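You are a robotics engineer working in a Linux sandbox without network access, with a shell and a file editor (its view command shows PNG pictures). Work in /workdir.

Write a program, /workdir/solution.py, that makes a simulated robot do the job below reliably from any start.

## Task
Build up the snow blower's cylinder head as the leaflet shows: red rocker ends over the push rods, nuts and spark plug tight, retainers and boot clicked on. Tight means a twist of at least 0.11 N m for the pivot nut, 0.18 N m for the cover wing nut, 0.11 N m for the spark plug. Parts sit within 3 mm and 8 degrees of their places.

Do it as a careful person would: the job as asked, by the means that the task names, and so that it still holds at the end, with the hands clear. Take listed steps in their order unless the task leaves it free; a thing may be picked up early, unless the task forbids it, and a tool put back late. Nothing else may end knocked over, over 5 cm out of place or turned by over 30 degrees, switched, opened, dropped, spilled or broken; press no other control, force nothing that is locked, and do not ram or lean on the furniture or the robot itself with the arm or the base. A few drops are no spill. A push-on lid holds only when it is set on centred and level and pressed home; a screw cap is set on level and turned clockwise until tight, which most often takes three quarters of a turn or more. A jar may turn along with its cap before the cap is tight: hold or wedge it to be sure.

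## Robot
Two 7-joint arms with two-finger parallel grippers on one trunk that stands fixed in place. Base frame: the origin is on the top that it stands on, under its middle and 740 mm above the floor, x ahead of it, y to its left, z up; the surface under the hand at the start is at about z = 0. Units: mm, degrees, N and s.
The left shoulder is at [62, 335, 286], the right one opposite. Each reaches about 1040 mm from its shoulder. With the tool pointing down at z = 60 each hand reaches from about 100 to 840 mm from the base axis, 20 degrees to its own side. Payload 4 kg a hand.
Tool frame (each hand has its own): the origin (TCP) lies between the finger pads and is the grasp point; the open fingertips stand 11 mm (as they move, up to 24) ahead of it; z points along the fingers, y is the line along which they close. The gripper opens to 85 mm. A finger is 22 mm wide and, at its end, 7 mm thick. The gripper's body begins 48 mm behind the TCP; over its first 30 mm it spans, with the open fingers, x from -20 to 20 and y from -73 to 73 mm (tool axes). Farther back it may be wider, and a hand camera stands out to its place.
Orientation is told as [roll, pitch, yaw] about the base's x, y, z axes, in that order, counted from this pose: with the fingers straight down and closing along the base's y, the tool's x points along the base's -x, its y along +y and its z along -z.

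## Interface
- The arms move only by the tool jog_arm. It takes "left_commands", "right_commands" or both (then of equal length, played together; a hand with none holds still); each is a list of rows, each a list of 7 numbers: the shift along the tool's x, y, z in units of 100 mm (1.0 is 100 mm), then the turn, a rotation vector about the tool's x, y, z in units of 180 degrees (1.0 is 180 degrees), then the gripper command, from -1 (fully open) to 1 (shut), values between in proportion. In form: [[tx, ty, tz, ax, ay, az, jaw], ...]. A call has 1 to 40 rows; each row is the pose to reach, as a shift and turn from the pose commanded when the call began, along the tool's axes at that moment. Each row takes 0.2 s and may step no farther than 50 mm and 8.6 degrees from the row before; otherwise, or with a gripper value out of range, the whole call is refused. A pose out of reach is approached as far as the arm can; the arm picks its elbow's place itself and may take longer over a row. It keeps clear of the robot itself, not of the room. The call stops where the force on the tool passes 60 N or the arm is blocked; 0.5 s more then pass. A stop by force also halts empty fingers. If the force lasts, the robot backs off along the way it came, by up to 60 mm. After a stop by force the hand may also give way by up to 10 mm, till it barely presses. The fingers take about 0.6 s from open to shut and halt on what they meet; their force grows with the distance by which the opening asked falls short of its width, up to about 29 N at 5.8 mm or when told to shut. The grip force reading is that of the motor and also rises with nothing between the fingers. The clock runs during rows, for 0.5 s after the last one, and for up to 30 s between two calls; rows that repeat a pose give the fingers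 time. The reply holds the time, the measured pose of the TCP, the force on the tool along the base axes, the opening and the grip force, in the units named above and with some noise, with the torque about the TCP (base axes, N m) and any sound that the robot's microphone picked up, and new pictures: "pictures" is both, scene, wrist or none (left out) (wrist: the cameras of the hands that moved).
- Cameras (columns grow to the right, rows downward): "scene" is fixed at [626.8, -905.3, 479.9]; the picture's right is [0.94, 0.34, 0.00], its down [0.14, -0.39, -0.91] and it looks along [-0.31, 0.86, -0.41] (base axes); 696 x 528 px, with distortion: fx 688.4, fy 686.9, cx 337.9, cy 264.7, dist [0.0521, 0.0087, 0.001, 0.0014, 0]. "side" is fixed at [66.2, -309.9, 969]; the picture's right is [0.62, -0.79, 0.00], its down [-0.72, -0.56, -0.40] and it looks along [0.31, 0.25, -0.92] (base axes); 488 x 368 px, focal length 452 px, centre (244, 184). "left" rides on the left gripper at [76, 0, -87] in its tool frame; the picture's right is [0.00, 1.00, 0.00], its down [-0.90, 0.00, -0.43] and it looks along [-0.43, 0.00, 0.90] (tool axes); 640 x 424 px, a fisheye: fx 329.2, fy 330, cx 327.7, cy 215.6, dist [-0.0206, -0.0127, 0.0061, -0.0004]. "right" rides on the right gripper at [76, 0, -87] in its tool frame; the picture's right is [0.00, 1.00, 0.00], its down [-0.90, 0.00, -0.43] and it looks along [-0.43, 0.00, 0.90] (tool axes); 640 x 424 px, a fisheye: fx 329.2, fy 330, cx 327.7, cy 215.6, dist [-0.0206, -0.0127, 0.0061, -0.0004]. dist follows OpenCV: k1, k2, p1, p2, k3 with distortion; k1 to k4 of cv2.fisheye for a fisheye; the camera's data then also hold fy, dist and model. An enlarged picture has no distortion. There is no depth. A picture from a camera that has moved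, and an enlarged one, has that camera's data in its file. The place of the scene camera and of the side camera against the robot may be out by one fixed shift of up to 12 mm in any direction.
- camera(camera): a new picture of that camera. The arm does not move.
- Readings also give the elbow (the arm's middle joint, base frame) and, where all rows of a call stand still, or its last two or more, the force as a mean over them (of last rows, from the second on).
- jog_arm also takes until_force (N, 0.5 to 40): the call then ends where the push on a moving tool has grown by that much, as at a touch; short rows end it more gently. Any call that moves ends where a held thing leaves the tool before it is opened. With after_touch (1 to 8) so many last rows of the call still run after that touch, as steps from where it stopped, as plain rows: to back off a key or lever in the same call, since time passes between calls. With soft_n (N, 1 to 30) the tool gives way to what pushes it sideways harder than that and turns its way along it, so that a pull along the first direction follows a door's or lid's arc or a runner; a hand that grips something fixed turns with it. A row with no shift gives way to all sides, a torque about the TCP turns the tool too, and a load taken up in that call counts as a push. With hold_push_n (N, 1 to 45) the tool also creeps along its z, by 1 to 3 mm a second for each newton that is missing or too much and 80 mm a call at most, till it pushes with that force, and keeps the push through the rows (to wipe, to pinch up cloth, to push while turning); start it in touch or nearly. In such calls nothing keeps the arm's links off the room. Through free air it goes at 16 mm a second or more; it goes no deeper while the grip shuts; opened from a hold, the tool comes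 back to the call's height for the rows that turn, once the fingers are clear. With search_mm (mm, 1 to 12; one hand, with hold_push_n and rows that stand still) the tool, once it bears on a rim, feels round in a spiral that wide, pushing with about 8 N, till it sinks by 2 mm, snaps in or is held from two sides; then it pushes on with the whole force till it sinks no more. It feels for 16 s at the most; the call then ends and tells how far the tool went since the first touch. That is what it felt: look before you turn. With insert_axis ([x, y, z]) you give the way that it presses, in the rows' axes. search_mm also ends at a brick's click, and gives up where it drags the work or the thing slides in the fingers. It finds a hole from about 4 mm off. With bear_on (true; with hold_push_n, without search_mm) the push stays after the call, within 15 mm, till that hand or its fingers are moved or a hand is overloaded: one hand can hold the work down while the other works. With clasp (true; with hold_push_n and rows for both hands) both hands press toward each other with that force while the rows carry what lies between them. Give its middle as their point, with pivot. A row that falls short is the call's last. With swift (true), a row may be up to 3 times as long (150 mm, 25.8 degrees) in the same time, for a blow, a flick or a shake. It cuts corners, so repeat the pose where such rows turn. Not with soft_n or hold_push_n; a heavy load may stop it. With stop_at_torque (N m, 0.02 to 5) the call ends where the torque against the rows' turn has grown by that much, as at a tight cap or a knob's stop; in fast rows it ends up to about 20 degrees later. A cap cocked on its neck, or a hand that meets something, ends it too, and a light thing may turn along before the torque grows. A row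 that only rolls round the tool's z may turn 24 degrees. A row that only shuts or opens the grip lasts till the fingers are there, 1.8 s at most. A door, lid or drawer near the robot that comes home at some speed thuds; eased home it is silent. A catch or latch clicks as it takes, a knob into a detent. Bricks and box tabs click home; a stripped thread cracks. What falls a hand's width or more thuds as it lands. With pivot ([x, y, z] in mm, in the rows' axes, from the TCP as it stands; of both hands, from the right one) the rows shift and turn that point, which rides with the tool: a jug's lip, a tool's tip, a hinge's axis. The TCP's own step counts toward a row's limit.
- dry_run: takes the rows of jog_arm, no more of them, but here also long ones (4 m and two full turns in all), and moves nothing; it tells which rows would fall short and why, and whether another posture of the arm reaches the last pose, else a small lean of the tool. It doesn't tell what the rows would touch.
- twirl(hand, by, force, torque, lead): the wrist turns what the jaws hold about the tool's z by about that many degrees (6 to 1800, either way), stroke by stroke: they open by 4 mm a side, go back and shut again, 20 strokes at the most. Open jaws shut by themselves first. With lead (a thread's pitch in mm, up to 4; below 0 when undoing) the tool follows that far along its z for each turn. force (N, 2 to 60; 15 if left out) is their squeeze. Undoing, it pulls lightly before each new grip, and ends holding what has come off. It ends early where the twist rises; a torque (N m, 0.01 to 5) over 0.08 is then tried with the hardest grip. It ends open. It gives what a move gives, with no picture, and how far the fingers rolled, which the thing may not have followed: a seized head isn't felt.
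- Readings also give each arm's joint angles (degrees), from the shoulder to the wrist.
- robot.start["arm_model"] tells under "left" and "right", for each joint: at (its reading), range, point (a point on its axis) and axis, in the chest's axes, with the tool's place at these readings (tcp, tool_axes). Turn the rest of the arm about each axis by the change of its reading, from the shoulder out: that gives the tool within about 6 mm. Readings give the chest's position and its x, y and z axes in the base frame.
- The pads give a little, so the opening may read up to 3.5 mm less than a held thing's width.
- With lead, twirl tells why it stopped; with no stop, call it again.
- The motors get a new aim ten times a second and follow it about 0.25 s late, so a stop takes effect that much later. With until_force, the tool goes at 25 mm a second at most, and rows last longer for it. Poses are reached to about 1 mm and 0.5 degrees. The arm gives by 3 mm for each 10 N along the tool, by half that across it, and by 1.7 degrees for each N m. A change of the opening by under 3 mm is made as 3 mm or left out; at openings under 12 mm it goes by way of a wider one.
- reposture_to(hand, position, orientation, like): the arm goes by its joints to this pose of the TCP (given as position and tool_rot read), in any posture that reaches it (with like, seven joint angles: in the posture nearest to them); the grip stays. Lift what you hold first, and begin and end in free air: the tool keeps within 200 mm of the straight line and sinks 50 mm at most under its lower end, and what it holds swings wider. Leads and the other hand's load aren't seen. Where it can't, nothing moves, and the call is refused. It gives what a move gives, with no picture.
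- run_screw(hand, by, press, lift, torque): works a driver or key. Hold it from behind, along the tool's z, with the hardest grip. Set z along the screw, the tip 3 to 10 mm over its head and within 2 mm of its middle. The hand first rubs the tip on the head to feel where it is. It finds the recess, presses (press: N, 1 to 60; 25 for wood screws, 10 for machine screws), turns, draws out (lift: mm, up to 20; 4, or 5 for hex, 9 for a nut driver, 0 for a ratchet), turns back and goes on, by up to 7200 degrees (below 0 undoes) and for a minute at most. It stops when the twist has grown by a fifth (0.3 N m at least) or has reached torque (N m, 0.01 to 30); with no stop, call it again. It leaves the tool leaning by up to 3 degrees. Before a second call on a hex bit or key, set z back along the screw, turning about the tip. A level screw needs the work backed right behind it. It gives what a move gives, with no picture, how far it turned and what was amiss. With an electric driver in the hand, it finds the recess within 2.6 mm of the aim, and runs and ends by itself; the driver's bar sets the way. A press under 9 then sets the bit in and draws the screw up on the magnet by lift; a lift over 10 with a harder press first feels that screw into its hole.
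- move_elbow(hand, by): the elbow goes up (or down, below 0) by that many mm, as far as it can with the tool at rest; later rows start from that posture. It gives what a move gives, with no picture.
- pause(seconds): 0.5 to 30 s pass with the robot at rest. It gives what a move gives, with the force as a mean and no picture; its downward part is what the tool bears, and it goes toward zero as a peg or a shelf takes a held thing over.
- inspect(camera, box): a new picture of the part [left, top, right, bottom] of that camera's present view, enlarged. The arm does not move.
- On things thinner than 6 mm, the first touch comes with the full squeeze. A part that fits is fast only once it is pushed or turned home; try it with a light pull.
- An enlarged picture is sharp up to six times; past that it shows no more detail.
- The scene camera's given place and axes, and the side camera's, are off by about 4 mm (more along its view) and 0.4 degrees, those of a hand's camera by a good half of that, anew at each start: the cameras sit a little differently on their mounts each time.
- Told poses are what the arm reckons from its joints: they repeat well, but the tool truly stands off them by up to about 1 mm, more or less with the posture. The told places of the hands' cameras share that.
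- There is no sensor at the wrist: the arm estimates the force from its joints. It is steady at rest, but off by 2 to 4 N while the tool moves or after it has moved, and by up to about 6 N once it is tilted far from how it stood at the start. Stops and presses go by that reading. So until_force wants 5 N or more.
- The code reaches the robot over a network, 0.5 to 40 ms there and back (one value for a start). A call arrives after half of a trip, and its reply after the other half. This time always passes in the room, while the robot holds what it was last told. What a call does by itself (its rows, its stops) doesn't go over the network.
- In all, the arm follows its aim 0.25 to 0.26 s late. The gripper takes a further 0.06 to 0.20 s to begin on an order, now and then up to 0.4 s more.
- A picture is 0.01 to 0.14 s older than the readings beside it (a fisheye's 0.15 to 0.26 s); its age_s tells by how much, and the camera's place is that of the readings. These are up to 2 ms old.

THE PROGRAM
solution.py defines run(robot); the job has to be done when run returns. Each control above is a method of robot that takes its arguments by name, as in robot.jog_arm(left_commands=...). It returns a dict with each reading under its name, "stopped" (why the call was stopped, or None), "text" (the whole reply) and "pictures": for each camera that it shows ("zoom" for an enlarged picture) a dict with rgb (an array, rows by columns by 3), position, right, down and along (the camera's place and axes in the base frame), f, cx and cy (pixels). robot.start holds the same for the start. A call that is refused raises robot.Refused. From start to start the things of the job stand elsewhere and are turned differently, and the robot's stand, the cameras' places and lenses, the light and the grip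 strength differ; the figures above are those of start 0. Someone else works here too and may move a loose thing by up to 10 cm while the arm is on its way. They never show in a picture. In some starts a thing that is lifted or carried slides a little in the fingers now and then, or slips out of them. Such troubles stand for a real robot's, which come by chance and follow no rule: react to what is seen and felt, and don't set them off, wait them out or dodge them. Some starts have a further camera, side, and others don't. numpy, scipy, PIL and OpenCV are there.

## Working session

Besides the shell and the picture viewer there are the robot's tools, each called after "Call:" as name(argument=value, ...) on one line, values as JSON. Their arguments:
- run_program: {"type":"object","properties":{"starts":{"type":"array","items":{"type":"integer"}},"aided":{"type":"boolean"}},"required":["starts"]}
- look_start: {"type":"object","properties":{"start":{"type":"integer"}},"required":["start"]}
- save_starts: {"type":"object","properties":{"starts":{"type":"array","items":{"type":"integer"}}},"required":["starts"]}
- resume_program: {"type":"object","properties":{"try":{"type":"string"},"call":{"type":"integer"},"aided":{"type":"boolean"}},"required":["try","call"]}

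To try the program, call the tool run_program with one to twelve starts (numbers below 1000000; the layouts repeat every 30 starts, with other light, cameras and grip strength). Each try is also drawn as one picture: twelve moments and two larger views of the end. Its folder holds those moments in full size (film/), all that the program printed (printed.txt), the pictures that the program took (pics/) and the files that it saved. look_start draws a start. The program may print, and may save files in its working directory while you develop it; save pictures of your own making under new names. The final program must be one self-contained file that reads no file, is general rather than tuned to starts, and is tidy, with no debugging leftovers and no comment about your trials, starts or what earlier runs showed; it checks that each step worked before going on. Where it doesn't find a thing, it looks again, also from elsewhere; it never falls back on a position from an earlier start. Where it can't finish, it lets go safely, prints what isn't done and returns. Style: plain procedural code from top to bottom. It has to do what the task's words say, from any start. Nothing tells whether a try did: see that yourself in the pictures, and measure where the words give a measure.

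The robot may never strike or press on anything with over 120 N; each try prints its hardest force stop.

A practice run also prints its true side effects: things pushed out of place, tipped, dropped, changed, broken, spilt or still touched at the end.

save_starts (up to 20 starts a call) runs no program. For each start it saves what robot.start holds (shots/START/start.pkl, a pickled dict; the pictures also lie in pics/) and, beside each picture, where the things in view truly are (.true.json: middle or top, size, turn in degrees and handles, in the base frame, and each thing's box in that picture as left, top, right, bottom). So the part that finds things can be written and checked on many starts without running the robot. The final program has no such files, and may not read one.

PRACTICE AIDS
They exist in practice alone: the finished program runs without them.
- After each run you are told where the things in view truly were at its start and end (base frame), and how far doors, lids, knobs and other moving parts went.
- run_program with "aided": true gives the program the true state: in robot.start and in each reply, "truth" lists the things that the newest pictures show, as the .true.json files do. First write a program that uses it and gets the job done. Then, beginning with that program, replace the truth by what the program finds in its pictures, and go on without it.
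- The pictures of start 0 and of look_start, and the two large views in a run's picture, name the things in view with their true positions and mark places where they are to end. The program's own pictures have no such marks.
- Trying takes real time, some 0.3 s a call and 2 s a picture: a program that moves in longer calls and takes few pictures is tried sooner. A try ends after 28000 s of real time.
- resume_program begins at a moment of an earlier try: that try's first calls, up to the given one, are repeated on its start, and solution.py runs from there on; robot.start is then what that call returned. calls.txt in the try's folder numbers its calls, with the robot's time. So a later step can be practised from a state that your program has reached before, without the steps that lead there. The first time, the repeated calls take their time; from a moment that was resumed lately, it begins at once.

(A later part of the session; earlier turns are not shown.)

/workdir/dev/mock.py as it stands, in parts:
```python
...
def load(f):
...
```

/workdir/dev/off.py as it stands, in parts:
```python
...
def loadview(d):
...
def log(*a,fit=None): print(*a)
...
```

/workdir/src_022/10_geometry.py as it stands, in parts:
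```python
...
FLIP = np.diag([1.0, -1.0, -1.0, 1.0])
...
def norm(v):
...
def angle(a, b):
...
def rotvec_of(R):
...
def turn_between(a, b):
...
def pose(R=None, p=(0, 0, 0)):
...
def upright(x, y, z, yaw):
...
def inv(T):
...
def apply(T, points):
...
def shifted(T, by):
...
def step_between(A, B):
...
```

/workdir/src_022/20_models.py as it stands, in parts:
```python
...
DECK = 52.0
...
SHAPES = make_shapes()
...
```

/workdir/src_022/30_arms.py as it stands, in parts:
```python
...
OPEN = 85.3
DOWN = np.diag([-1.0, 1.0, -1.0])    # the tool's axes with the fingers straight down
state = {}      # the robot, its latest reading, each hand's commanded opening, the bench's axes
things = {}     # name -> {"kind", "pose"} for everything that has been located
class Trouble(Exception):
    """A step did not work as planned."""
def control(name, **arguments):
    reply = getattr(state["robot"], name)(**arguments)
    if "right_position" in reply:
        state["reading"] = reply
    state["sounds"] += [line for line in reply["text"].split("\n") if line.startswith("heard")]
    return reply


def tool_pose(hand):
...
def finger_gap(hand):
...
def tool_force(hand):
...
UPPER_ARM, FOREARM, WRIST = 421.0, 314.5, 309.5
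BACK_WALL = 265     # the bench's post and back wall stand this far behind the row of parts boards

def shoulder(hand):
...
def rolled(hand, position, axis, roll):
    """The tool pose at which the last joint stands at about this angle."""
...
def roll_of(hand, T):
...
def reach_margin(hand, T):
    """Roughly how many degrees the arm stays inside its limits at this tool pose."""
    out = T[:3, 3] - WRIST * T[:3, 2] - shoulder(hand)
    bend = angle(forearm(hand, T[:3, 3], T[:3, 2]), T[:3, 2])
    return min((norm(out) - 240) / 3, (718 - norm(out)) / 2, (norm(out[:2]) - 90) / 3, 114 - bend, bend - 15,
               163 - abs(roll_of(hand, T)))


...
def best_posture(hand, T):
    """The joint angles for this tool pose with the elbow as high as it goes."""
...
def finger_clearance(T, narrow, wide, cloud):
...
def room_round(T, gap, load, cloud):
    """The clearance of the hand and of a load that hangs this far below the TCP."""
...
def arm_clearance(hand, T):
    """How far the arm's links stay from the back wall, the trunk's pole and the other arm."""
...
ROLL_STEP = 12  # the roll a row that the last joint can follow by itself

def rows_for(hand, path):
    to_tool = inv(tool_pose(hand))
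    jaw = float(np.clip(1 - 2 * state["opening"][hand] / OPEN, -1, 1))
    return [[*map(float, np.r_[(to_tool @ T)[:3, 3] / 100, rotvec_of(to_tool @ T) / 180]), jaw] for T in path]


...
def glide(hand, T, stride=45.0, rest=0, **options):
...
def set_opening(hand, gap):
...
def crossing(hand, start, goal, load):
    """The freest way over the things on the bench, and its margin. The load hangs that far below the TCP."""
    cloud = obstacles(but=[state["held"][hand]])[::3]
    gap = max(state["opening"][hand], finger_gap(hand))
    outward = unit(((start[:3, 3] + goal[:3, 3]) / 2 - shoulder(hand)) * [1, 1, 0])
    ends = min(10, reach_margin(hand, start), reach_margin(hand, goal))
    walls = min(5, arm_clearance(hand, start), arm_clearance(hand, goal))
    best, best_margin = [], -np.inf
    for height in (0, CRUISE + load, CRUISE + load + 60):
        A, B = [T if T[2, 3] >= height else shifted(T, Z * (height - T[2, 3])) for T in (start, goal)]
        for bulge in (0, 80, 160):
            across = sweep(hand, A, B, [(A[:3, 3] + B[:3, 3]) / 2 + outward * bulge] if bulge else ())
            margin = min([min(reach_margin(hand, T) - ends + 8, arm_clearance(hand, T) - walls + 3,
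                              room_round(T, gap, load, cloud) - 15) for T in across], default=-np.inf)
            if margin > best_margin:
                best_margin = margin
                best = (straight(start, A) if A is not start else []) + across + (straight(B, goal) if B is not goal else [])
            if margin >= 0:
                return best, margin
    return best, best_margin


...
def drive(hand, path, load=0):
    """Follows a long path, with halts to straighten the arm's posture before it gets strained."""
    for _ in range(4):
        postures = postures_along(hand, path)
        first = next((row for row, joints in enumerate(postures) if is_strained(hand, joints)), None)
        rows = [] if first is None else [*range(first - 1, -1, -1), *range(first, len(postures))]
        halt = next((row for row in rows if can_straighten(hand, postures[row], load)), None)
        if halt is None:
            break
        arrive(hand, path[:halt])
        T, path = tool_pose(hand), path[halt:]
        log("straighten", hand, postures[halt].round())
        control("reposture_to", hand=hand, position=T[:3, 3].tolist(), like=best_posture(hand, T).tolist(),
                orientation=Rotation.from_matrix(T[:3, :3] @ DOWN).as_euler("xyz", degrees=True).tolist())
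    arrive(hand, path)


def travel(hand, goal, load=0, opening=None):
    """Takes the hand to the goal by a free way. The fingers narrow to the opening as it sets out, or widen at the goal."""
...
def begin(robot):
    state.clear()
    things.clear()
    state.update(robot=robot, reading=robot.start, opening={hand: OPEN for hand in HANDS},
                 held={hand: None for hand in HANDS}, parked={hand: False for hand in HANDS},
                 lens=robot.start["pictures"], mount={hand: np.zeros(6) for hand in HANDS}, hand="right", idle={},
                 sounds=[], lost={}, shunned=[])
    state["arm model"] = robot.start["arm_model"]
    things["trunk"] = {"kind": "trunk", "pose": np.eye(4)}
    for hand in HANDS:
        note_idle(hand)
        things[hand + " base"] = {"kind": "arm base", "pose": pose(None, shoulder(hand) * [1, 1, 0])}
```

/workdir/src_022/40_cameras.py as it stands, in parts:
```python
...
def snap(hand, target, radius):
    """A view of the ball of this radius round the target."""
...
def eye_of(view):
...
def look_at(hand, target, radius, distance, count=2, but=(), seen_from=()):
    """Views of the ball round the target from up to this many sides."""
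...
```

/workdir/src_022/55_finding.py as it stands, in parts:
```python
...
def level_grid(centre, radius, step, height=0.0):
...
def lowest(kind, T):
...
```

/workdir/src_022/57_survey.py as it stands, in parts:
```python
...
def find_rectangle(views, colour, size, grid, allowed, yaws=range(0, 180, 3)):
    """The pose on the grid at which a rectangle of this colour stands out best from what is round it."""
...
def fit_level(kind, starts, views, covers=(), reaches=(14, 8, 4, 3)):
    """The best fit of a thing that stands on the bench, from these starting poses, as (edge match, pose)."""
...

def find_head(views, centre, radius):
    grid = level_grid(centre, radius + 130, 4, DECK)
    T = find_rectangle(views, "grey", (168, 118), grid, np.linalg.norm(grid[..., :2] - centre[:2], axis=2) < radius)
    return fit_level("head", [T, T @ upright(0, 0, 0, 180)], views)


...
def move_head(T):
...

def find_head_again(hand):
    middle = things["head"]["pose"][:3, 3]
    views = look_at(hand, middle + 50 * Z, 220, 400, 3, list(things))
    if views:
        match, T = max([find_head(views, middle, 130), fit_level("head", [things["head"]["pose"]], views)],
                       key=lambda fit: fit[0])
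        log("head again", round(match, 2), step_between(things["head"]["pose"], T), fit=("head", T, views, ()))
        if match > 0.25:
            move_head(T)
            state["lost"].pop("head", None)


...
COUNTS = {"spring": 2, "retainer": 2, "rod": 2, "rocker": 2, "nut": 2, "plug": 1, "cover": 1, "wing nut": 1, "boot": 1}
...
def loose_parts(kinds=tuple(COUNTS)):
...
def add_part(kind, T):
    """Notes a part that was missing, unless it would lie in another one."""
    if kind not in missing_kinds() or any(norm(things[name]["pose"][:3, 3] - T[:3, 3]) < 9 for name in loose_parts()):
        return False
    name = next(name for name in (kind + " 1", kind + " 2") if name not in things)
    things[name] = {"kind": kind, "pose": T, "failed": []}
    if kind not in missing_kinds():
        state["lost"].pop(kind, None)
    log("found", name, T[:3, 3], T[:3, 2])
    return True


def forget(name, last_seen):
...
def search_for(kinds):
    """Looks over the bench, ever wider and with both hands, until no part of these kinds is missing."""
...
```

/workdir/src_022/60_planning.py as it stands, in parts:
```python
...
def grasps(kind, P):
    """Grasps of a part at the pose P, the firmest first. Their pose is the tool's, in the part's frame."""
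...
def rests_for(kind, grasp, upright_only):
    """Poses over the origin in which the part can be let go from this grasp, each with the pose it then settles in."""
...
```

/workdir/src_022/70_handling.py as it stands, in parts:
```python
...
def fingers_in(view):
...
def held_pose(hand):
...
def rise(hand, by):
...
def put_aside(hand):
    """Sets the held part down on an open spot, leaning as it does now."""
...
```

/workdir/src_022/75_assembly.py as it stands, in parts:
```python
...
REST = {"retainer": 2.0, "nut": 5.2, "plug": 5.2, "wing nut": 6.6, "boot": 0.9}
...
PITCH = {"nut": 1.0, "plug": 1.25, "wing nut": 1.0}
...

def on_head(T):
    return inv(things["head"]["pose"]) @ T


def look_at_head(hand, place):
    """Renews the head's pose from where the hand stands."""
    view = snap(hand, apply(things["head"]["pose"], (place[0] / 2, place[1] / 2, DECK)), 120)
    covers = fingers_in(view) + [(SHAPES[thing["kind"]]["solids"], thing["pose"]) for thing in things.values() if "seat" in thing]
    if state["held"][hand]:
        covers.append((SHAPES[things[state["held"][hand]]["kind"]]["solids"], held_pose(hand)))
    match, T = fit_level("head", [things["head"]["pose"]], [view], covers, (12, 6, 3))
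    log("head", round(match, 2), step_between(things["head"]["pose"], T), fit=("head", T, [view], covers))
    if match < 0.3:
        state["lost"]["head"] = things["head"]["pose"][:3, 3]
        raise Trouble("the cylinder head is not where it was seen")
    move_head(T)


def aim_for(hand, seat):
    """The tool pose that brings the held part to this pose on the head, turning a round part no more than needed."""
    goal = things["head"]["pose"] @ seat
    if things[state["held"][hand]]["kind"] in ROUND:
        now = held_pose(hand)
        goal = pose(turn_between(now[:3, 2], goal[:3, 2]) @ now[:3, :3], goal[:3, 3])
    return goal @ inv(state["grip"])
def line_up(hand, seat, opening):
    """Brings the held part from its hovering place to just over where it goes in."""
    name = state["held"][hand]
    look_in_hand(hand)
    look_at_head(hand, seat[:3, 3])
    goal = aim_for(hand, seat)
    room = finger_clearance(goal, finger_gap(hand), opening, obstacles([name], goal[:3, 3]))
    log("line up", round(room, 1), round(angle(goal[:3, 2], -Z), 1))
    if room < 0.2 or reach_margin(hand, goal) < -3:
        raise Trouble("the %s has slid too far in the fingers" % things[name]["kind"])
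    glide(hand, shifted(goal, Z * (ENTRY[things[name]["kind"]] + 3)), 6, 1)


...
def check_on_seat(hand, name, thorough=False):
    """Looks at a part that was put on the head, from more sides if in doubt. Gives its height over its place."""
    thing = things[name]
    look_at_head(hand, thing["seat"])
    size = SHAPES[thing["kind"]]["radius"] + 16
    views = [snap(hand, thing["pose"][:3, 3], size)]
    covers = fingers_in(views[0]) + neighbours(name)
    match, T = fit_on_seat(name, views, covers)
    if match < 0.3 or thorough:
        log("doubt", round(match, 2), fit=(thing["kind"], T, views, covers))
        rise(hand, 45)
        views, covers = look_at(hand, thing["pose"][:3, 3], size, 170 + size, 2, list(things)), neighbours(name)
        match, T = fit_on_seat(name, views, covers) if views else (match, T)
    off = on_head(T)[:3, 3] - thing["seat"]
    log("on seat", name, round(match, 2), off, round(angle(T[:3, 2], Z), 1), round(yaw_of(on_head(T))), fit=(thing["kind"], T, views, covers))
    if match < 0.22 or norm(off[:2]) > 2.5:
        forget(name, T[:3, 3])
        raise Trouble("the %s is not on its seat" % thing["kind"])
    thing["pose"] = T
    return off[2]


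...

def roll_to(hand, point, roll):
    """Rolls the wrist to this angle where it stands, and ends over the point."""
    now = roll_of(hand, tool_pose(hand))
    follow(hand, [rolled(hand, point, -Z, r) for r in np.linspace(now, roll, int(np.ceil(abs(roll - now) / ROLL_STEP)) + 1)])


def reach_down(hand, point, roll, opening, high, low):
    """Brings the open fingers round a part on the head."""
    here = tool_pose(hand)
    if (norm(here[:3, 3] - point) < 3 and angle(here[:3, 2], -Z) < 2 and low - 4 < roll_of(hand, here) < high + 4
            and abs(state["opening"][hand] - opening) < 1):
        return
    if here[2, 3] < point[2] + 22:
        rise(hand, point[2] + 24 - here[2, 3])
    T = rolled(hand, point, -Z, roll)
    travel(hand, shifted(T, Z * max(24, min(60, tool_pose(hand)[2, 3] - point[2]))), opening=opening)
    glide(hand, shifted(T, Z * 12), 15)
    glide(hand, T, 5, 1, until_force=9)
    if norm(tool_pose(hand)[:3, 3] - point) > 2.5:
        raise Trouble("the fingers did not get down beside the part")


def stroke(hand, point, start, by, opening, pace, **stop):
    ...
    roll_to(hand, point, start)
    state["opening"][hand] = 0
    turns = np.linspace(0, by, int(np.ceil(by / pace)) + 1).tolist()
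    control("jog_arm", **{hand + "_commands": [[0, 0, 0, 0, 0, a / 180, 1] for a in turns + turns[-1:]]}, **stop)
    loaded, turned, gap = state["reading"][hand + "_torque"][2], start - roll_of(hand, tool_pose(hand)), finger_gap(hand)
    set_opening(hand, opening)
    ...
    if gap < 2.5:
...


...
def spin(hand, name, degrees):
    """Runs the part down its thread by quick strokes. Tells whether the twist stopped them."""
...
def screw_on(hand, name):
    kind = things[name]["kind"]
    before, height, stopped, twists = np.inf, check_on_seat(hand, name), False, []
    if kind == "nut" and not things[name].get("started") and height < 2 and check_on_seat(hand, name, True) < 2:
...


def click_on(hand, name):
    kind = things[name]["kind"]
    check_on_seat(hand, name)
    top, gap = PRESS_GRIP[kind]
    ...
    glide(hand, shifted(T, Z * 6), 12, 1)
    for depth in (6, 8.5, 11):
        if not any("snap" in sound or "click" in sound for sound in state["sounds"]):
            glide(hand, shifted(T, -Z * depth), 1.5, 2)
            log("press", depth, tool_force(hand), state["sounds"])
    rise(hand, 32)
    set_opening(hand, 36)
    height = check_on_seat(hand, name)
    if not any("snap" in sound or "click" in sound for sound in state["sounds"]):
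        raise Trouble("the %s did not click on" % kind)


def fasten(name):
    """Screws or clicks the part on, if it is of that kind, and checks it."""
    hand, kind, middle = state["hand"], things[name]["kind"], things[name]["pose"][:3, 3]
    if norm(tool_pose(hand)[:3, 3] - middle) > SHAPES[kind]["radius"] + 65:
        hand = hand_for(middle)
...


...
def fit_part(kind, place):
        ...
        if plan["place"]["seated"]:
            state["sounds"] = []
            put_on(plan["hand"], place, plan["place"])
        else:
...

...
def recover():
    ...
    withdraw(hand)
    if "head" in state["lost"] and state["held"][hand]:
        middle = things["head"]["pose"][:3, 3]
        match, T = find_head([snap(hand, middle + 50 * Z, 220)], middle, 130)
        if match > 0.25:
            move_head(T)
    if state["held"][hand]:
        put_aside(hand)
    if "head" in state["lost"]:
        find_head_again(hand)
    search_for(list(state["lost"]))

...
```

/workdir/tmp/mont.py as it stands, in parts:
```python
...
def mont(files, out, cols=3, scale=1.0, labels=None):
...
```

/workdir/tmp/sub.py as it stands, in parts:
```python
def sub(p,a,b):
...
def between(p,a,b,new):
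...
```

```bash
cd /workdir; awk '/STEP 2/{f=1} /STEP 3/{f=0} f' runs/022_start59/log.txt | grep -E "^(PLAN|examine|gap|standoff|TROUBLE)|until_force': 9" | sed -E "s/ q \[[^]]*\]//; s/ T \[[^]]*\]//; s/  */ /g" | cut -c1-250 | head -16;  awk '/STEP 13/{f=1} f' runs/022_start39/log.txt | grep -E "^(PLAN|examine|gap|standoff|TROUBLE|in hand|line up|landed|press|on seat)" | sed -E "s/  */ /g" | cut -c1-170 | head -24; grep -h "in hand" runs/022_*/log.txt | awk '{gsub(/[\[\]]/,""); m=0; for(i=4;i<=6;i++) if($i*$i>m) m=$i*$i; if(m>6||$8*$8>36) print}' | head -30
```

```text
examine retainer 1 0.84 (array([169.03, 89.95, 16.58]), array([ 0., -0., 1.]))
PLAN retainer 1 ('right', 1, array([ 0.5 , 0.87, 0. , 0. , 0.87, -0.5 , 0. , 0. , 0. , 0. , -1. , 22.76]), 3.4, 4.0)
standoff 0.56 [-0.06 0.1 0.28 -0.02 0.13 0.01]
#94 jog_arm right {'right_commands': 4, 'until_force': 9} t 181.4 p [168.9, 90.4, 39.9] r [0.0, 0.5, -125.2] F [0.1, 1.5, 3.2] g 33.7 0.1 
gap 21.6 22
TROUBLE the retainer was not picked up
examine retainer 1 0.79 (array([164.92, 93.57, 16.2 ]), array([0., 0., 1.]))
PLAN retainer 1 ('right', 1, array([ 0.71, 0.71, 0. , 0. , 0.71, -0.71, 0. , 0. , 0. , 0. , -1. , 22.76]), 3.0, 4.0)
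standoff 0.56 [-0.31 -0.04 0.2 -0.08 0.13 0.02]
#111 jog_arm right {'right_commands': 3, 'until_force': 9} t 206.8 p [164.8, 93.0, 39.3] r [-0.2, 0.1, -137.1] F [0.5, 0.4, 1.4] g 34.0 0.0 
gap 21.9 22
TROUBLE the retainer was not picked up
examine retainer 1 0.73 (array([165.16, 96.67, 16.01]), array([-0., 0., 1.]))
PLAN retainer 1 ('right', 1, array([ 0.87, 0.5 , 0. , 0. , 0.5 , -0.87, 0. , 0. , 0. , 0. , -1. , 22.76]), 2.8, 4.0)
standoff 0.62 [-0.15 -0.17 0.66 -0.09 0.14 0. ]
#134 jog_arm right {'right_commands': 4, 'until_force': 9} t 244.8 p [165.0, 96.9, 39.3] r [0.0, -0.1, -153.8] F [-1.2, 2.9, 2.4] g 33.7 0.1 
examine boot 1 0.92 (array([ 431.96, -368.95, 10.44]), array([ 0.84, -0.55, 0. ]))
PLAN boot 1 ('right', 3, array([-0. , -0.2 , -0.98, 22.38, -0. , 0.98, -0.2 , 4.56, 1. , 0. , -0. , 4. ]), 2.3, 4.0)
standoff 0.72 [-0.46 0.18 -0.54 -0.28 -0.47 -0. ]
gap 13.2 20
in hand 0.35 [-2.88 0.23 2.29 0.04 9.66 -0.88]
examine boot 1 0.96 (array([ 407.77, -417.94, 10.82]), array([ 0.99, -0.14, -0. ]))
PLAN boot 1 ('right', 2, array([-0.61, 0. , -0.79, 18.12, 0. , 1. , 0. , -0. , 0.79, 0. , -0.61, 17.9 ]), np.float64(2.9), 4.0)
standoff 0.81 [ 0.13 -0.1 -0.35 -0.06 -0.47 0.03]
gap 13.5 20
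in hand 0.4 [-3.09 -0.39 3.71 -0.01 12.48 0.19]
examine boot 1 0.83 (array([ 433.27, -474.42, 20.41]), array([-0., -0., 1.]))
PLAN boot 1 ('right', 1, array([ 0.87, 0.5 , 0. , 0. , 0.5 , -0.87, 0. , 0. , 0. , 0. , -1. , 20.34]), 4.0, 3.7)
standoff 0.8 [-0.74 0.07 0.04 -0.09 0.07 -0.01]
gap 13.2 20
in hand 0.33 [-0.84 -0.06 0.52 -0.19 0.21 0. ]
line up 0.1 0.5
TROUBLE the boot has slid too far in the fingers
in hand 0.35 [-0.37 -0.02 0.52 0. 0.21 -0. ]
examine boot 1 0.95 (array([ 429.65, -483.22, 21.17]), array([ 0., -0., 1.]))
PLAN boot 1 ('right', 1, array([-0.87, 0.5 , 0. , 0. , 0.5 , 0.87, 0. , 0. , 0. , 0. , -1. , 20.34]), 4.0, 3.7)
standoff 0.8 [-0.28 -0.11 -0.33 0.02 0.04 0.02]
gap 13.5 20
in hand 0.33 [-0.66 0.11 0.68 -0.06 0.17 0. ]
line up 0.8 0.2
in hand 0.38 -1.27  0.07  4.46  0.21  2.95  0.38
in hand 0.67 -2.37  0.15  5.62 -0.32  0.88  0.01
in hand 0.35 -2.88  0.23  2.29  0.04  9.66 -0.88
in hand 0.4 -3.09 -0.39  3.71 -0.01 12.48  0.19
in hand 0.67 -0.23  0.32  3.23 -0.01 -0.28 -0.51
```

```bash
cd /workdir; grep -A4 -m1 "^gap 21.6" runs/022_start59/log.txt | sed -E "s/ T \[[^]]*\]//; s/  */ /g" | cut -c1-330; grep -A3 -m1 "^gap 21.9" runs/022_start59/log.txt | sed -E "s/ T \[[^]]*\]//; s/  */ /g" | cut -c1-330; for k in 32 33 39 44 47 54 55; do awk '/STEP 13/{f=1} f' runs/022_start$k/log.txt | grep -E "^(line up|landed|press|on seat|searched)" | sed -E "s/  */ /g; s/on seat boot 1/S/" | tr '\n' ';' | cut -c1-260; echo; done; grep -h -o "\['[^]]*'\]" runs/022_*/log.txt | sed -E "s/[0-9.]+/N/g" | cut -c1-150 | sort | uniq -c | sort -rn | head -20
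```

```text
gap 21.6 22
#96 jog_arm right {'right_commands': 5} t 183.9 p [169.9, 89.7, 84.9] r [0.0, -0.1, -125.7] F [0.2, 0.7, 1.8] g 0.0 18.3 q [71, 34, -6, 106, 5, 40, -26] ['stopped in row 5 (right hand): the held thing left the tool; the commanded pose is now the measured one']
TROUBLE the retainer was not picked up
#97 jog_arm right {'right_commands': 3} t 185.1 p [169.9, 89.6, 84.5] r [0.0, -0.2, -125.7] F [0.4, 0.3, 2.4] g 0.0 18.7 q [71, 34, -6, 106, 5, 40, -25] 
forget retainer 1 [169.9 89.6 84.5]
gap 21.9 22
#113 jog_arm right {'right_commands': 5} t 209.6 p [165.2, 93.4, 84.5] r [-0.2, 0.1, -136.6] F [1.2, -1.0, 0.2] g 0.0 18.7 q [68, 35, -11, 106, 10, 40, -41] ['stopped in row 5 (right hand): the held thing left the tool; the commanded pose is now the measured one']
TROUBLE the retainer was not picked up
#114 jog_arm right {'right_commands': 3} t 210.7 p [165.0, 93.4, 84.3] r [-0.2, 0.1, -136.6] F [1.2, -1.0, 0.3] g 0.0 17.8 q [68, 35, -11, 106, 10, 40, -41] 
line up 0.3 0.2;landed 18.76;searched 0.36;S 0.82 [-1.17 -0.05 1.67] 0.2 2;press 6 [-2.6 -0.9 12.8] ['heard: snap'];S 0.83 [ 0. -0.01 1.04] 0.2 2;

line up 0.9 0.5;landed 18.33;searched 0.24;S 0.82 [-0.78 0.43 1.78] 0.2 165;press 6 [-2.4 -0.5 15.1] ['heard: snap'];S 0.84 [-0.03 0.08 1.01] 0.2 163;

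line up 0.1 0.5;line up 0.8 0.2;landed 18.76;searched 0.66;S 0.81 [-0.05 0.22 2.26] 0.2 -120;press 6 [-0.3 -1.4 15.8] ['heard: snap'];S 0.8 [ 0.06 -0.26 1.26] 0.1 -121;

line up 3.1 0.3;landed 1.14;S 0.79 [0.34 1.57 1.46] 0.1 28;press 6 [-1.9 -0.7 15.9] ['heard: snap'];S 0.81 [ 0.03 -0.39 1.01] 0.1 28;

line up 0.7 0.4;landed 0.12;S 0.8 [ 0.38 -1.08 1.08] 0.1 90;press 6 [-3.2 3.3 18.8] [];press 8.5 [-6.2 4.7 37.5] ['heard: snap'];S 0.8 [-0.17 0.1 0.95] 0.2 90;

line up 0.3 0.4;landed 18.56;searched 0.38;S 0.79 [-0.04 -0.03 1.95] 0.0 45;press 6 [-4.9 -3.4 21.4] ['heard: snap'];S 0.81 [-0. 0.39 1.13] 0.1 45;

line up 0.7 0.4;landed 18.38;searched 0.19;S 0.8 [-1.36 0.73 1.27] 0.1 4;press 6 [-1.7 -1.2 15.7] [];press 8.5 [-6.2 -4.2 35.2] ['heard: snap'];S 0.83 [-0.06 0.03 0.93] 0.2 5;

     74 ['stopped in row N (right hand): TOUCH']
     54 ['heard: snap']
     20 ['stopped in row N (right hand): the torque grew by the amount asked; the commanded pose is now the measured one']
     12 ['stopped in row N (left hand): TOUCH']
      9 ['right hand out of reach, approached as far as the arm can: row N (row N: joint N at its end (N is at the shoulder); short by N mm and N degrees)']
      3 ['stopped in row N (right hand): the held thing left the tool; the commanded pose is now the measured one']
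      2 ['stopped in row N (left hand): the torque grew by the amount asked; the commanded pose is now the measured one']
```

```bash
cd /workdir/dev; cat > ../tmp/t.py <<'E'
import sys; sys.path.insert(0,'/workdir/dev')
from mock import *
import collections
for up in (X,-Z):
    P=pose(turn_between(up,Z)); P=shifted(P,-Z*lowest('rocker',P))
    C=collections.Counter()
    for g in grasps('rocker',P):
        R_=rests_for('rocker',g,False)
        C[g['width'],round(angle(g['pose'][:3,2],-P[2,:3])),tuple(str(s[2,:3].round().astype(int)) for h,s in R_)]+=1
    for k,v in sorted(C.items()): print(up,k,v)
E
python3 ../tmp/t.py | awk '$0~/72/ || NR%4==0' | head -60
```

```text
[1. 0. 0.] (11, 23, ('[1 0 0]',)) 48
[1. 0. 0.] (11, 53, ('[1 0 0]',)) 24
[1. 0. 0.] (72, 0, ('[1 0 0]',)) 30
[1. 0. 0.] (72, 8, ('[1 0 0]',)) 48
[1. 0. 0.] (72, 15, ('[1 0 0]',)) 32
[1. 0. 0.] (72, 23, ('[1 0 0]',)) 24
[1. 0. 0.] (72, 30, ('[1 0 0]',)) 16
[1. 0. 0.] (72, 38, ('[1 0 0]',)) 16
[1. 0. 0.] (72, 45, ('[1 0 0]',)) 12
[1. 0. 0.] (72, 52, ('[1 0 0]',)) 6
[1. 0. 0.] (72, 53, ('[1 0 0]',)) 6
[-0. -0. -1.] (10, 15, ()) 66
[-0. -0. -1.] (10, 45, ()) 48
[-0. -0. -1.] (12, 15, ()) 56
[-0. -0. -1.] (12, 45, ()) 32
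[-0. -0. -1.] (13.7, 15, ()) 48
[-0. -0. -1.] (13.7, 45, ()) 32
[-0. -0. -1.] (72, 0, ()) 40
[-0. -0. -1.] (72, 7, ()) 34
[-0. -0. -1.] (72, 8, ()) 34
[-0. -0. -1.] (72, 15, ()) 36
[-0. -0. -1.] (72, 15, ('[-1  0  0]',)) 12
[-0. -0. -1.] (72, 15, ('[1 0 0]',)) 12
[-0. -0. -1.] (72, 22, ()) 16
[-0. -0. -1.] (72, 22, ('[1 0 0]',)) 10
[-0. -0. -1.] (72, 23, ()) 16
[-0. -0. -1.] (72, 23, ('[-1  0  0]',)) 10
[-0. -0. -1.] (72, 30, ()) 28
[-0. -0. -1.] (72, 30, ('[-1  0  0]',)) 6
[-0. -0. -1.] (72, 30, ('[1 0 0]',)) 6
[-0. -0. -1.] (72, 37, ()) 10
[-0. -0. -1.] (72, 37, ('[1 0 0]',)) 8
[-0. -0. -1.] (72, 38, ()) 10
[-0. -0. -1.] (72, 38, ('[-1  0  0]',)) 8
[-0. -0. -1.] (72, 45, ()) 24
[-0. -0. -1.] (72, 45, ('[-1  0  0]',)) 4
[-0. -0. -1.] (72, 45, ('[1 0 0]',)) 4
[-0. -0. -1.] (72, 52, ()) 12
[-0. -0. -1.] (72, 52, ('[1 0 0]',)) 2
[-0. -0. -1.] (72, 53, ()) 12
[-0. -0. -1.] (72, 53, ('[-1  0  0]',)) 2
```

```bash
cd /workdir/dev; cat > ../tmp/top.py <<'E'
import sys; sys.path.insert(0,'/workdir/dev')
from mock import *
from mont import mont
def top(c,r=130,k=1.6,extra=()):
    im=np.full((int(2*r*k),)*2+(3,),255,np.uint8)
    def px(p): return np.c_[(-(p[:,1]-c[1])+r)*k,(-(p[:,0]-c[0])+r)*k]
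    B=[(apply(t['pose'],b['corners']),t['kind']) for t in things.values() for b in SHAPES[t['kind']]['solids']]
    for p,kd in sorted(B,key=lambda b:b[0][:,2].max()):
        h=cv2.convexHull(np.int32(px(p)))
        if kd in COUNTS: cv2.fillConvexPoly(im,h,(0,150,255))
        cv2.polylines(im,[h],True,(0,0,0) if p[:,2].min()<60 else (200,150,150),1)
    for a,b in extra: cv2.arrowedLine(im,*[tuple(np.int32(px(np.array([x]))[0]).tolist()) for x in(a,b)],(0,0,255),2)
    return im
if __name__=='__main__':
    ims=[];L=[]
    for w,kind in((4,'spring'),(10,'rocker'),(12,'retainer'),(12,'plug'),(13,'retainer'),(23,'wing nut'),(26,'plug'),(26,'retainer'),(8,'retainer')):
        load('worlds/%d'%w); n=min(loose_parts([kind]),key=lambda n:things[n]['pose'][0,3]); T=things[n]['pose']; ims.append(top(T[:3,3])); L.append('%d %s %s'%(w,kind,T[:3,3].round())); print(L[-1],T[2,:3])
    mont(ims,'/workdir/tmp/m.png',3,1,L)
E
python3 ../tmp/top.py
```

```text
4 spring [ 67. -13.  10.] [ 1.  0. -0.]
10 rocker [ 91. 209.   7.] [ 1. -0. -0.]
12 retainer [89. -5. 11.] [0.8  0.12 0.59]
12 plug [ 542. -193.    9.] [ 0.99  0.01 -0.15]
13 retainer [-7. 68.  4.] [ 0. -0.  1.]
23 wing nut [ 434. -358.   12.] [0.49 0.15 0.86]
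26 plug [ 468. -227.   12.] [ 0.99 -0.16 -0.01]
26 retainer [ 80. -20.   5.] [-0.  0.  1.]
8 retainer [ 2. 83. 11.] [ 0.83 -0.04  0.55]
```

View /workdir/tmp/m.png

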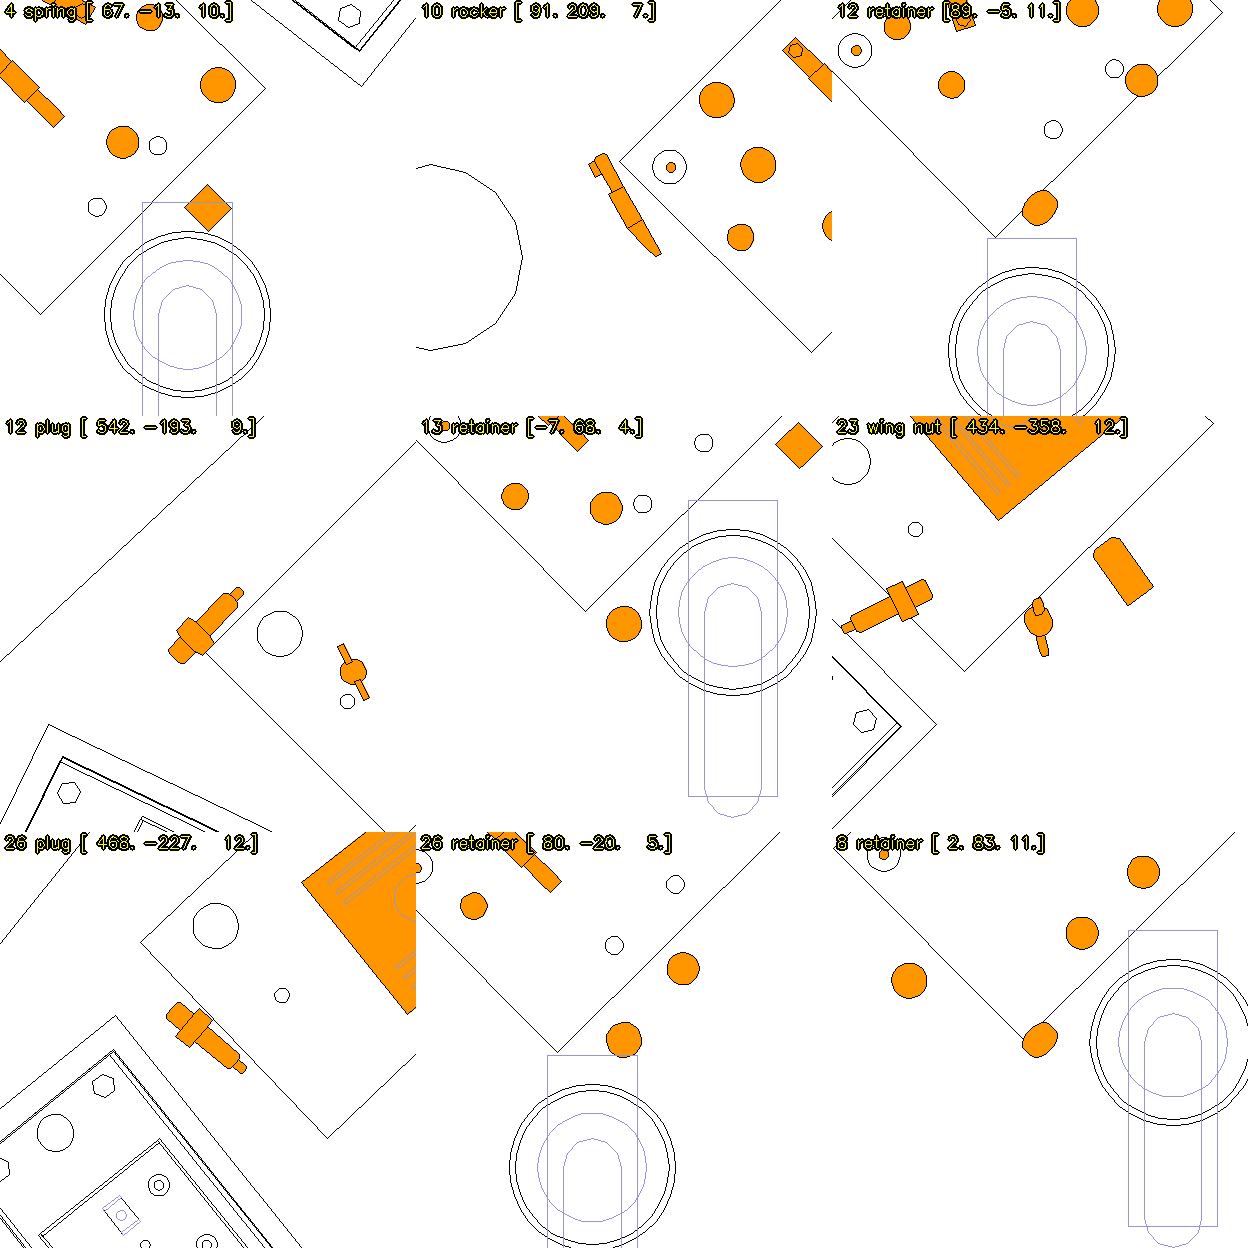

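```bash
cd /workdir; grep -H "left the tool" runs/0{08,09,1,2}*/log.txt | sed -E "s/runs.//; s/.log.txt:/ /; s/ r \[.*stopped/ /; s/\(right.*//; s/jog_arm//" | cut -c1-130; cd dev; cat > t_head.py <<'E'
from off import *
import re
for k in (37,44,49,54,59,32,39):
    r='/workdir/runs/022_start%d'%k; last=None
    for l in open(r+'/log.txt'):
        m=re.search(r'-> (v\d+)',l)
        if m: last=m.group(1)
        m=re.match(r'head ([0-9.]+) ',l)
        if m and float(m.group(1))<.55:
            d=pickle.load(open(r+'/'+last+'.pkl','rb')); state['mount']=d['mount']; things.clear(); things.update(d['things']); v=loadview(r+'/'+last); H=things['head']['pose']
            t0=time.time(); res=[]
            for x in (0,-8,8):
              for y in (0,-8,8):
                S=shifted(H,(x,y,0))
                cov=fingers_in(v)+[(SHAPES[t['kind']]['solids'],S@on_head(t['pose'])) for t in things.values() if 'seat' in t]
                for h,n in d['held'].items():
                    if n: cov.append((SHAPES[things[n]['kind']]['solids'],v['tool']@d['grip']))
                res.append(fit_level('head',[S],[v],cov,(16,12,6,3)))
            b=max(res,key=lambda f:f[0]); print(k,last,d['tag'],m.group(1),round(res[0][0],2),round(b[0],2),step_between(H,b[1])[[0,1,5]],round(time.time()-t0,1),round(v['f']/norm(eye_of(v)-H[:3,3]),1))
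E
python3 t_head.py
```

```text
012_start18 #35  right {'right_commands': 30} t 71.8 p [460.4, -439.6, 216.9]  in row 4 
016_start16 #34  right {'right_commands': 15} t 89.8 p [456.0, -297.6, 210.0]  in row 6 
019_start0 #70  right {'right_commands': 5} t 137.3 p [139.3, -80.9, 73.1]  in row 5 
019_start0 #176  left {'left_commands': 3} t 300.8 p [298.1, -155.3, 118.2]  in row 3 (left hand): the held thing left the tool; t
019_start0 #590  right {'right_commands': 30} t 954.9 p [552.1, -212.6, 200.7]  in row 4 
019_start16 #199  right {'right_commands': 20} t 326.7 p [270.1, -40.5, 238.7]  in row 8 
019_start16 #419  right {'right_commands': 6} t 683.8 p [280.4, -209.8, 134.9]  in row 6 
019_start16 #448  right {'right_commands': 6} t 725.2 p [281.6, -210.8, 134.4]  in row 2 
019_start16 #495  right {'right_commands': 16} t 797.7 p [363.8, -86.5, 155.9]  in row 8 
019_start16 #529  right {'right_commands': 6} t 845.5 p [318.3, -179.4, 134.3]  in row 4 
019_start17 #110  right {'right_commands': 20} t 211.5 p [237.4, 134.9, 186.5]  in row 3 
022_start38 #114  right {'right_commands': 3} t 193.6 p [288.1, -68.6, 114.2]  in row 3 
022_start59 #96  right {'right_commands': 5} t 183.9 p [169.9, 89.7, 84.9]  in row 5 
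022_start59 #113  right {'right_commands': 5} t 209.6 p [165.2, 93.4, 84.5]  in row 5 
37 v022 0 spring 0.45 0.45 0.45 [0.88 0.25 0.07] 0.5 1.6
37 v042 2 retainer 0.54 0.54 0.54 [ 0.73 -0.31  0.15] 0.5 1.7
37 v070 5 rod 0.53 0.53 0.53 [-0.82  0.66  0.01] 0.4 1.6
37 v086 7 rocker 0.53 0.53 0.53 [-1.07 -0.68  0.04] 0.5 1.8
37 v094 8 nut 0.45 0.45 0.46 [-0.98 -0.56 -0.19] 0.5 1.9
37 v112 9 nut 0.48 0.48 0.48 [-0.26 -0.39 -0.01] 0.5 1.9
37 v164 12 wing nut 0.2 0.45 0.61 [ 8.75  5.58 -3.31] 0.5 1.8
37 v168 12 wing nut 0.31 0.31 0.65 [ 8.99  5.83 -3.24] 0.5 1.9
44 v026 0 spring 0.54 0.54 0.54 [0.69 0.36 0.14] 0.4 1.6
44 v034 1 spring 0.38 0.38 0.38 [ 0.34  1.43 -0.13] 0.5 1.6
44 v074 5 rod 0.53 0.53 0.53 [-0.19 -0.5   0.12] 0.5 1.6
44 v170 12 wing nut 0.41 0.7 0.72 [ 0.86 -4.54  1.29] 0.5 1.8
44 v188 13 boot 0.54 0.54 0.58 [1.37 1.3  0.09] 0.5 1.8
49 v022 0 spring 0.5 0.5 0.5 [-0.79  0.17  0.  ] 0.5 1.6
49 v168 12 wing nut 0.47 0.64 0.73 [-0.74 -4.94  1.73] 0.5 1.8
54 v118 9 nut 0.5 0.5 0.5 [-0.89 -1.02 -0.01] 0.5 2.0
54 v120 9 nut 0.47 0.47 0.47 [ 0.21  0.11 -0.01] 0.5 1.8
54 v121 9 nut 0.47 0.47 0.47 [-0.33  0.55 -0.03] 0.5 1.9
54 v171 12 wing nut 0.24 0.25 0.73 [ 1.18 10.49  5.2 ] 0.5 1.7
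54 v175 12 wing nut 0.13 0.14 0.52 [-0.17  7.3   5.27] 0.5 2.0
54 v179 12 wing nut 0.5 0.5 0.55 [-1.18  4.89  3.39] 0.5 1.9
59 v174 12 wing nut 0.42 0.64 0.68 [-1.92 -3.29  1.31] 0.5 1.8
```

```bash
cd /workdir; cat tmp/sub.py; cat > tmp/e23.py <<'E'
import sys; sys.path.insert(0,'/workdir/tmp')
from sub import *
A='src/30_arms.py'
sub(A,'return min((norm(out) - 240) / 3, (718 - norm(out)) / 2,','return min((norm(out) - FOLDED) / 2, (718 - norm(out)) / 2,')
sub(A,'''BACK_WALL = 265 ''','''FOLDED = 247        # the nearest that the wrist comes to the shoulder
BACK_WALL = 265 ''')
sub(A,'''            margin = min([min(reach_margin(hand, T) - ends + 8, arm_clearance(hand, T) - walls + 3,
                              room_round(T, gap, load, cloud) - 15) for T in across], default=-np.inf)''',
'''            margin = min([min(reach_margin(hand, T) - ends + 8, arm_clearance(hand, T) - walls + 3,
                              3 * (norm(T[:3, 3] - WRIST * T[:3, 2] - shoulder(hand)) - FOLDED),
                              room_round(T, gap, load, cloud) - 15) for T in across], default=-np.inf)''')
sub(A,'''        control("reposture_to", hand=hand, position=T[:3, 3].tolist(), like=best_posture(hand, T).tolist(),
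                orientation=Rotation.from_matrix(T[:3, :3] @ DOWN).as_euler("xyz", degrees=True).tolist())
''','''        try:
            control("reposture_to", hand=hand, position=T[:3, 3].tolist(), like=best_posture(hand, T).tolist(),
                    orientation=Rotation.from_matrix(T[:3, :3] @ DOWN).as_euler("xyz", degrees=True).tolist())
        except state["robot"].Refused:
            control("move_elbow", hand=hand, by=300)
''')
S='src/57_survey.py'
sub(S,'''def find_head_again(hand):
    middle = things["head"]["pose"][:3, 3]
    views = look_at(hand, middle + 50 * Z, 220, 400, 3, list(things))
    if views:
        match, T = max([find_head(views, middle, 130), fit_level("head", [things["head"]["pose"]], views)],
                       key=lambda fit: fit[0])
        log("head again", round(match, 2), step_between(things["head"]["pose"], T), fit=("head", T, views, ()))
        if match > 0.25:
            move_head(T)
            state["lost"].pop("head", None)
''','''def on_head(T):
    return inv(things["head"]["pose"]) @ T


def fit_head(guesses, views, covers=()):
    """The best fit of the head near these guesses, as (edge match, pose). The parts on it hide some of it."""
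    fitted_parts = [(SHAPES[thing["kind"]]["solids"], on_head(thing["pose"])) for thing in things.values() if "seat" in thing]
    starts = [shifted(T, (x, y, 0)) for T in guesses for x in (0, -8, 8) for y in (0, -8, 8)]
    return max([fit_level("head", [T], views, [*covers, *[(solids, T @ P) for solids, P in fitted_parts]], (16, 12, 6, 3))
                for T in starts], key=lambda fit: fit[0])


def find_head_again(hand):
    """Looks for the head round where it stood: from several sides, or from where the hand is if that holds a part."""
    head = things["head"]["pose"]
    target = head[:3, 3] + 50 * Z
    views = [snap(hand, target, 220)] if state["held"][hand] else look_at(hand, target, 220, 400, 3, list(things))
    if views:
        match, T = fit_head([head, *head_guesses(views, "foreign", head[:3, 3], 130)], views)
        log("head again", round(match, 2), step_between(head, T), fit=("head", T, views, ()))
        if match > 0.25:
            move_head(T)
            state["lost"].pop("head", None)
''')
sub(S,'''def find_head(views, centre, radius):
    grid = level_grid(centre, radius + 130, 4, DECK)
    T = find_rectangle(views, "grey", (168, 118), grid, np.linalg.norm(grid[..., :2] - centre[:2], axis=2) < radius)
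    return fit_level("head", [T, T @ upright(0, 0, 0, 180)], views)
''','''def head_guesses(views, colour, centre, radius):
    grid = level_grid(centre, radius + 130, 4, DECK)
    T = find_rectangle(views, colour, (168, 118), grid, np.linalg.norm(grid[..., :2] - centre[:2], axis=2) < radius)
    return [T, T @ upright(0, 0, 0, 180)]


def find_head(views, centre, radius):
    return fit_level("head", head_guesses(views, "grey", centre, radius), views)
''')
sub(S,'''    things[name] = {"kind": kind, "pose": T, "failed": []}
''','''    things[name] = {"kind": kind, "pose": T @ FLIP if kind == "retainer" and T[2, 2] < 0 else T, "failed": []}
''')
F='src/75_assembly.py'
between(F,'def on_head(T):','def look_at_head','')
between(F,'''    covers = fingers_in(view) + [(SHAPES[thing["kind"]]''','''    log("head", round''','''    covers = fingers_in(view)
    if state["held"][hand]:
        covers.append((SHAPES[things[state["held"][hand]]["kind"]]["solids"], held_pose(hand)))
    match, T = fit_head([things["head"]["pose"]], [view], covers)
''')
sub(F,'finger_clearance(goal, finger_gap(hand), opening, obstacles','finger_clearance(goal, max(finger_gap(hand), opening - 12), opening, obstacles')
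between(F,'def roll_to(','def reach_down','''def roll_by(hand, degrees, pace, **stop):
    """Rolls the wrist clockwise about the axis that it was last told, which a gripped part may have pulled it off."""
    turns = np.linspace(0, degrees, int(np.ceil(abs(degrees) / pace)) + 1).tolist()
    rows = [[0, 0, 0, 0, 0, angle_so_far / 180, jaw_of(hand)] for angle_so_far in turns + turns[-1:]]
    control("jog_arm", **{hand + "_commands": rows}, **stop)


def roll_to(hand, point, roll):
    """Rolls the wrist to this angle where it stands, and ends over the point."""
    roll_by(hand, roll_of(hand, tool_pose(hand)) - roll, ROLL_STEP)
    if norm(tool_pose(hand)[:3, 3] - point) > 1.1 or angle(tool_pose(hand)[:3, 2], -Z) > 1:
        glide(hand, rolled(hand, point, -Z, roll), rest=1)


''')
between(F,'''    turns = np.linspace(0, by, int(np.ceil(by / pace))''','''    loaded, turned, gap''','''    roll_by(hand, by, pace, **stop)
''')
between(F,'''    before, height, stopped, twists = np.inf''','''    for _ in range(4):
        if not stopped''','''    height, stopped, twists = check_on_seat(hand, name), False, []
    if not things[name].get("started"):
        if kind == "nut" and height < 2 and check_on_seat(hand, name, True) < 2:
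            del things[name]["seat"]
            raise Trouble("the nut has slid down its stud without taking the thread")
        things[name]["started"], height = True, REST[kind]
    idle_rounds = 0
    while height > 0.4 and idle_rounds < (1 if height < 1.5 else 3):
        stopped = spin(hand, name, min(height / PITCH[kind] * 360, 720))
        before, height = height, check_on_seat(hand, name)
        idle_rounds += height > before - 0.3
    if height > 1.5:
        raise Trouble("the %s does not go down its thread" % kind)
''')
sub(F,'''    if match < 0.22 or norm(off[:2]) > 2.5:
        forget(name, T[:3, 3])
''','''    if match < 0.22 or norm(off[:2]) > 2.5:
        thing["doubts"] = thing.get("doubts", 0) + 1
        if thing["doubts"] > (2 if thing.get("started") else 0):
            forget(name, T[:3, 3])
        state["lost"]["head"] = things["head"]["pose"][:3, 3]
''')
between(F,'''    for depth in (6, 8.5, 11):''','def fasten','''    for depth in (6, 8.5, 11):
        if not state["clicked"]:
            glide(hand, shifted(T, -Z * depth), 1.5, 2)
            log("press", depth, tool_force(hand), state["clicked"])
    rise(hand, 32)
    set_opening(hand, 36)
    check_on_seat(hand, name)
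    if not state["clicked"]:
        if kind == "retainer":
            del things[name]["seat"]
            things[name]["pose"] = things[name]["pose"] @ FLIP
        raise Trouble("the %s did not click on" % kind)


''')
sub(F,'''def click_on(hand, name):
''','''def click_on(hand, name):
    """Presses the part home. A retainer that bottoms out without a click lies upside down, which its looks don't tell."""
''')
sub(F,'''state["sounds"] = []''','''state["clicked"] = False''')
between(F,'''    if "head" in state["lost"] and state["held"][hand]:''','''    search_for(list(state["lost"]))''','''    if "head" in state["lost"] and state["held"][hand]:
        find_head_again(hand)
    if state["held"][hand]:
        put_aside(hand)
    if "head" in state["lost"]:
        find_head_again(hand)
''')
sub(A,'''    state["sounds"] += [line for line in reply["text"].split("\\n") if line.startswith("heard")]
''','''    heard = " ".join(line for line in reply["text"].split("\\n") if line.startswith("heard"))
    state["clicked"] |= "snap" in heard or "click" in heard
''')
sub(A,'sounds=[]','clicked=False')
sub(A,'''def rows_for(hand, path):
    to_tool = inv(tool_pose(hand))
    jaw = float(np.clip(1 - 2 * state["opening"][hand] / OPEN, -1, 1))
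    return [[*map(float, np.r_[(to_tool @ T)[:3, 3] / 100, rotvec_of(to_tool @ T) / 180]), jaw] for T in path]
''','''def jaw_of(hand):
    return float(np.clip(1 - 2 * state["opening"][hand] / OPEN, -1, 1))


def rows_for(hand, path):
    to_tool = inv(tool_pose(hand))
    return [[*map(float, np.r_[(to_tool @ T)[:3, 3] / 100, rotvec_of(to_tool @ T) / 180]), jaw_of(hand)] for T in path]
''')
E
python3 tmp/e23.py; grep -n "sounds" src/*.py dev/*.py | head
```

```text
def sub(p,a,b):
    p='/workdir/src/'+p if '/' not in p else p
    s=open(p).read(); assert s.count(a)==1,(p,s.count(a),a); open(p,'w').write(s.replace(a,b,1))
def between(p,a,b,new):
    p='/workdir/src/'+p if '/' not in p else p
    s=open(p).read(); i=s.index(a); j=s.index(b,i) if b else len(s); open(p,'w').write(s[:i]+new+s[j:])
```

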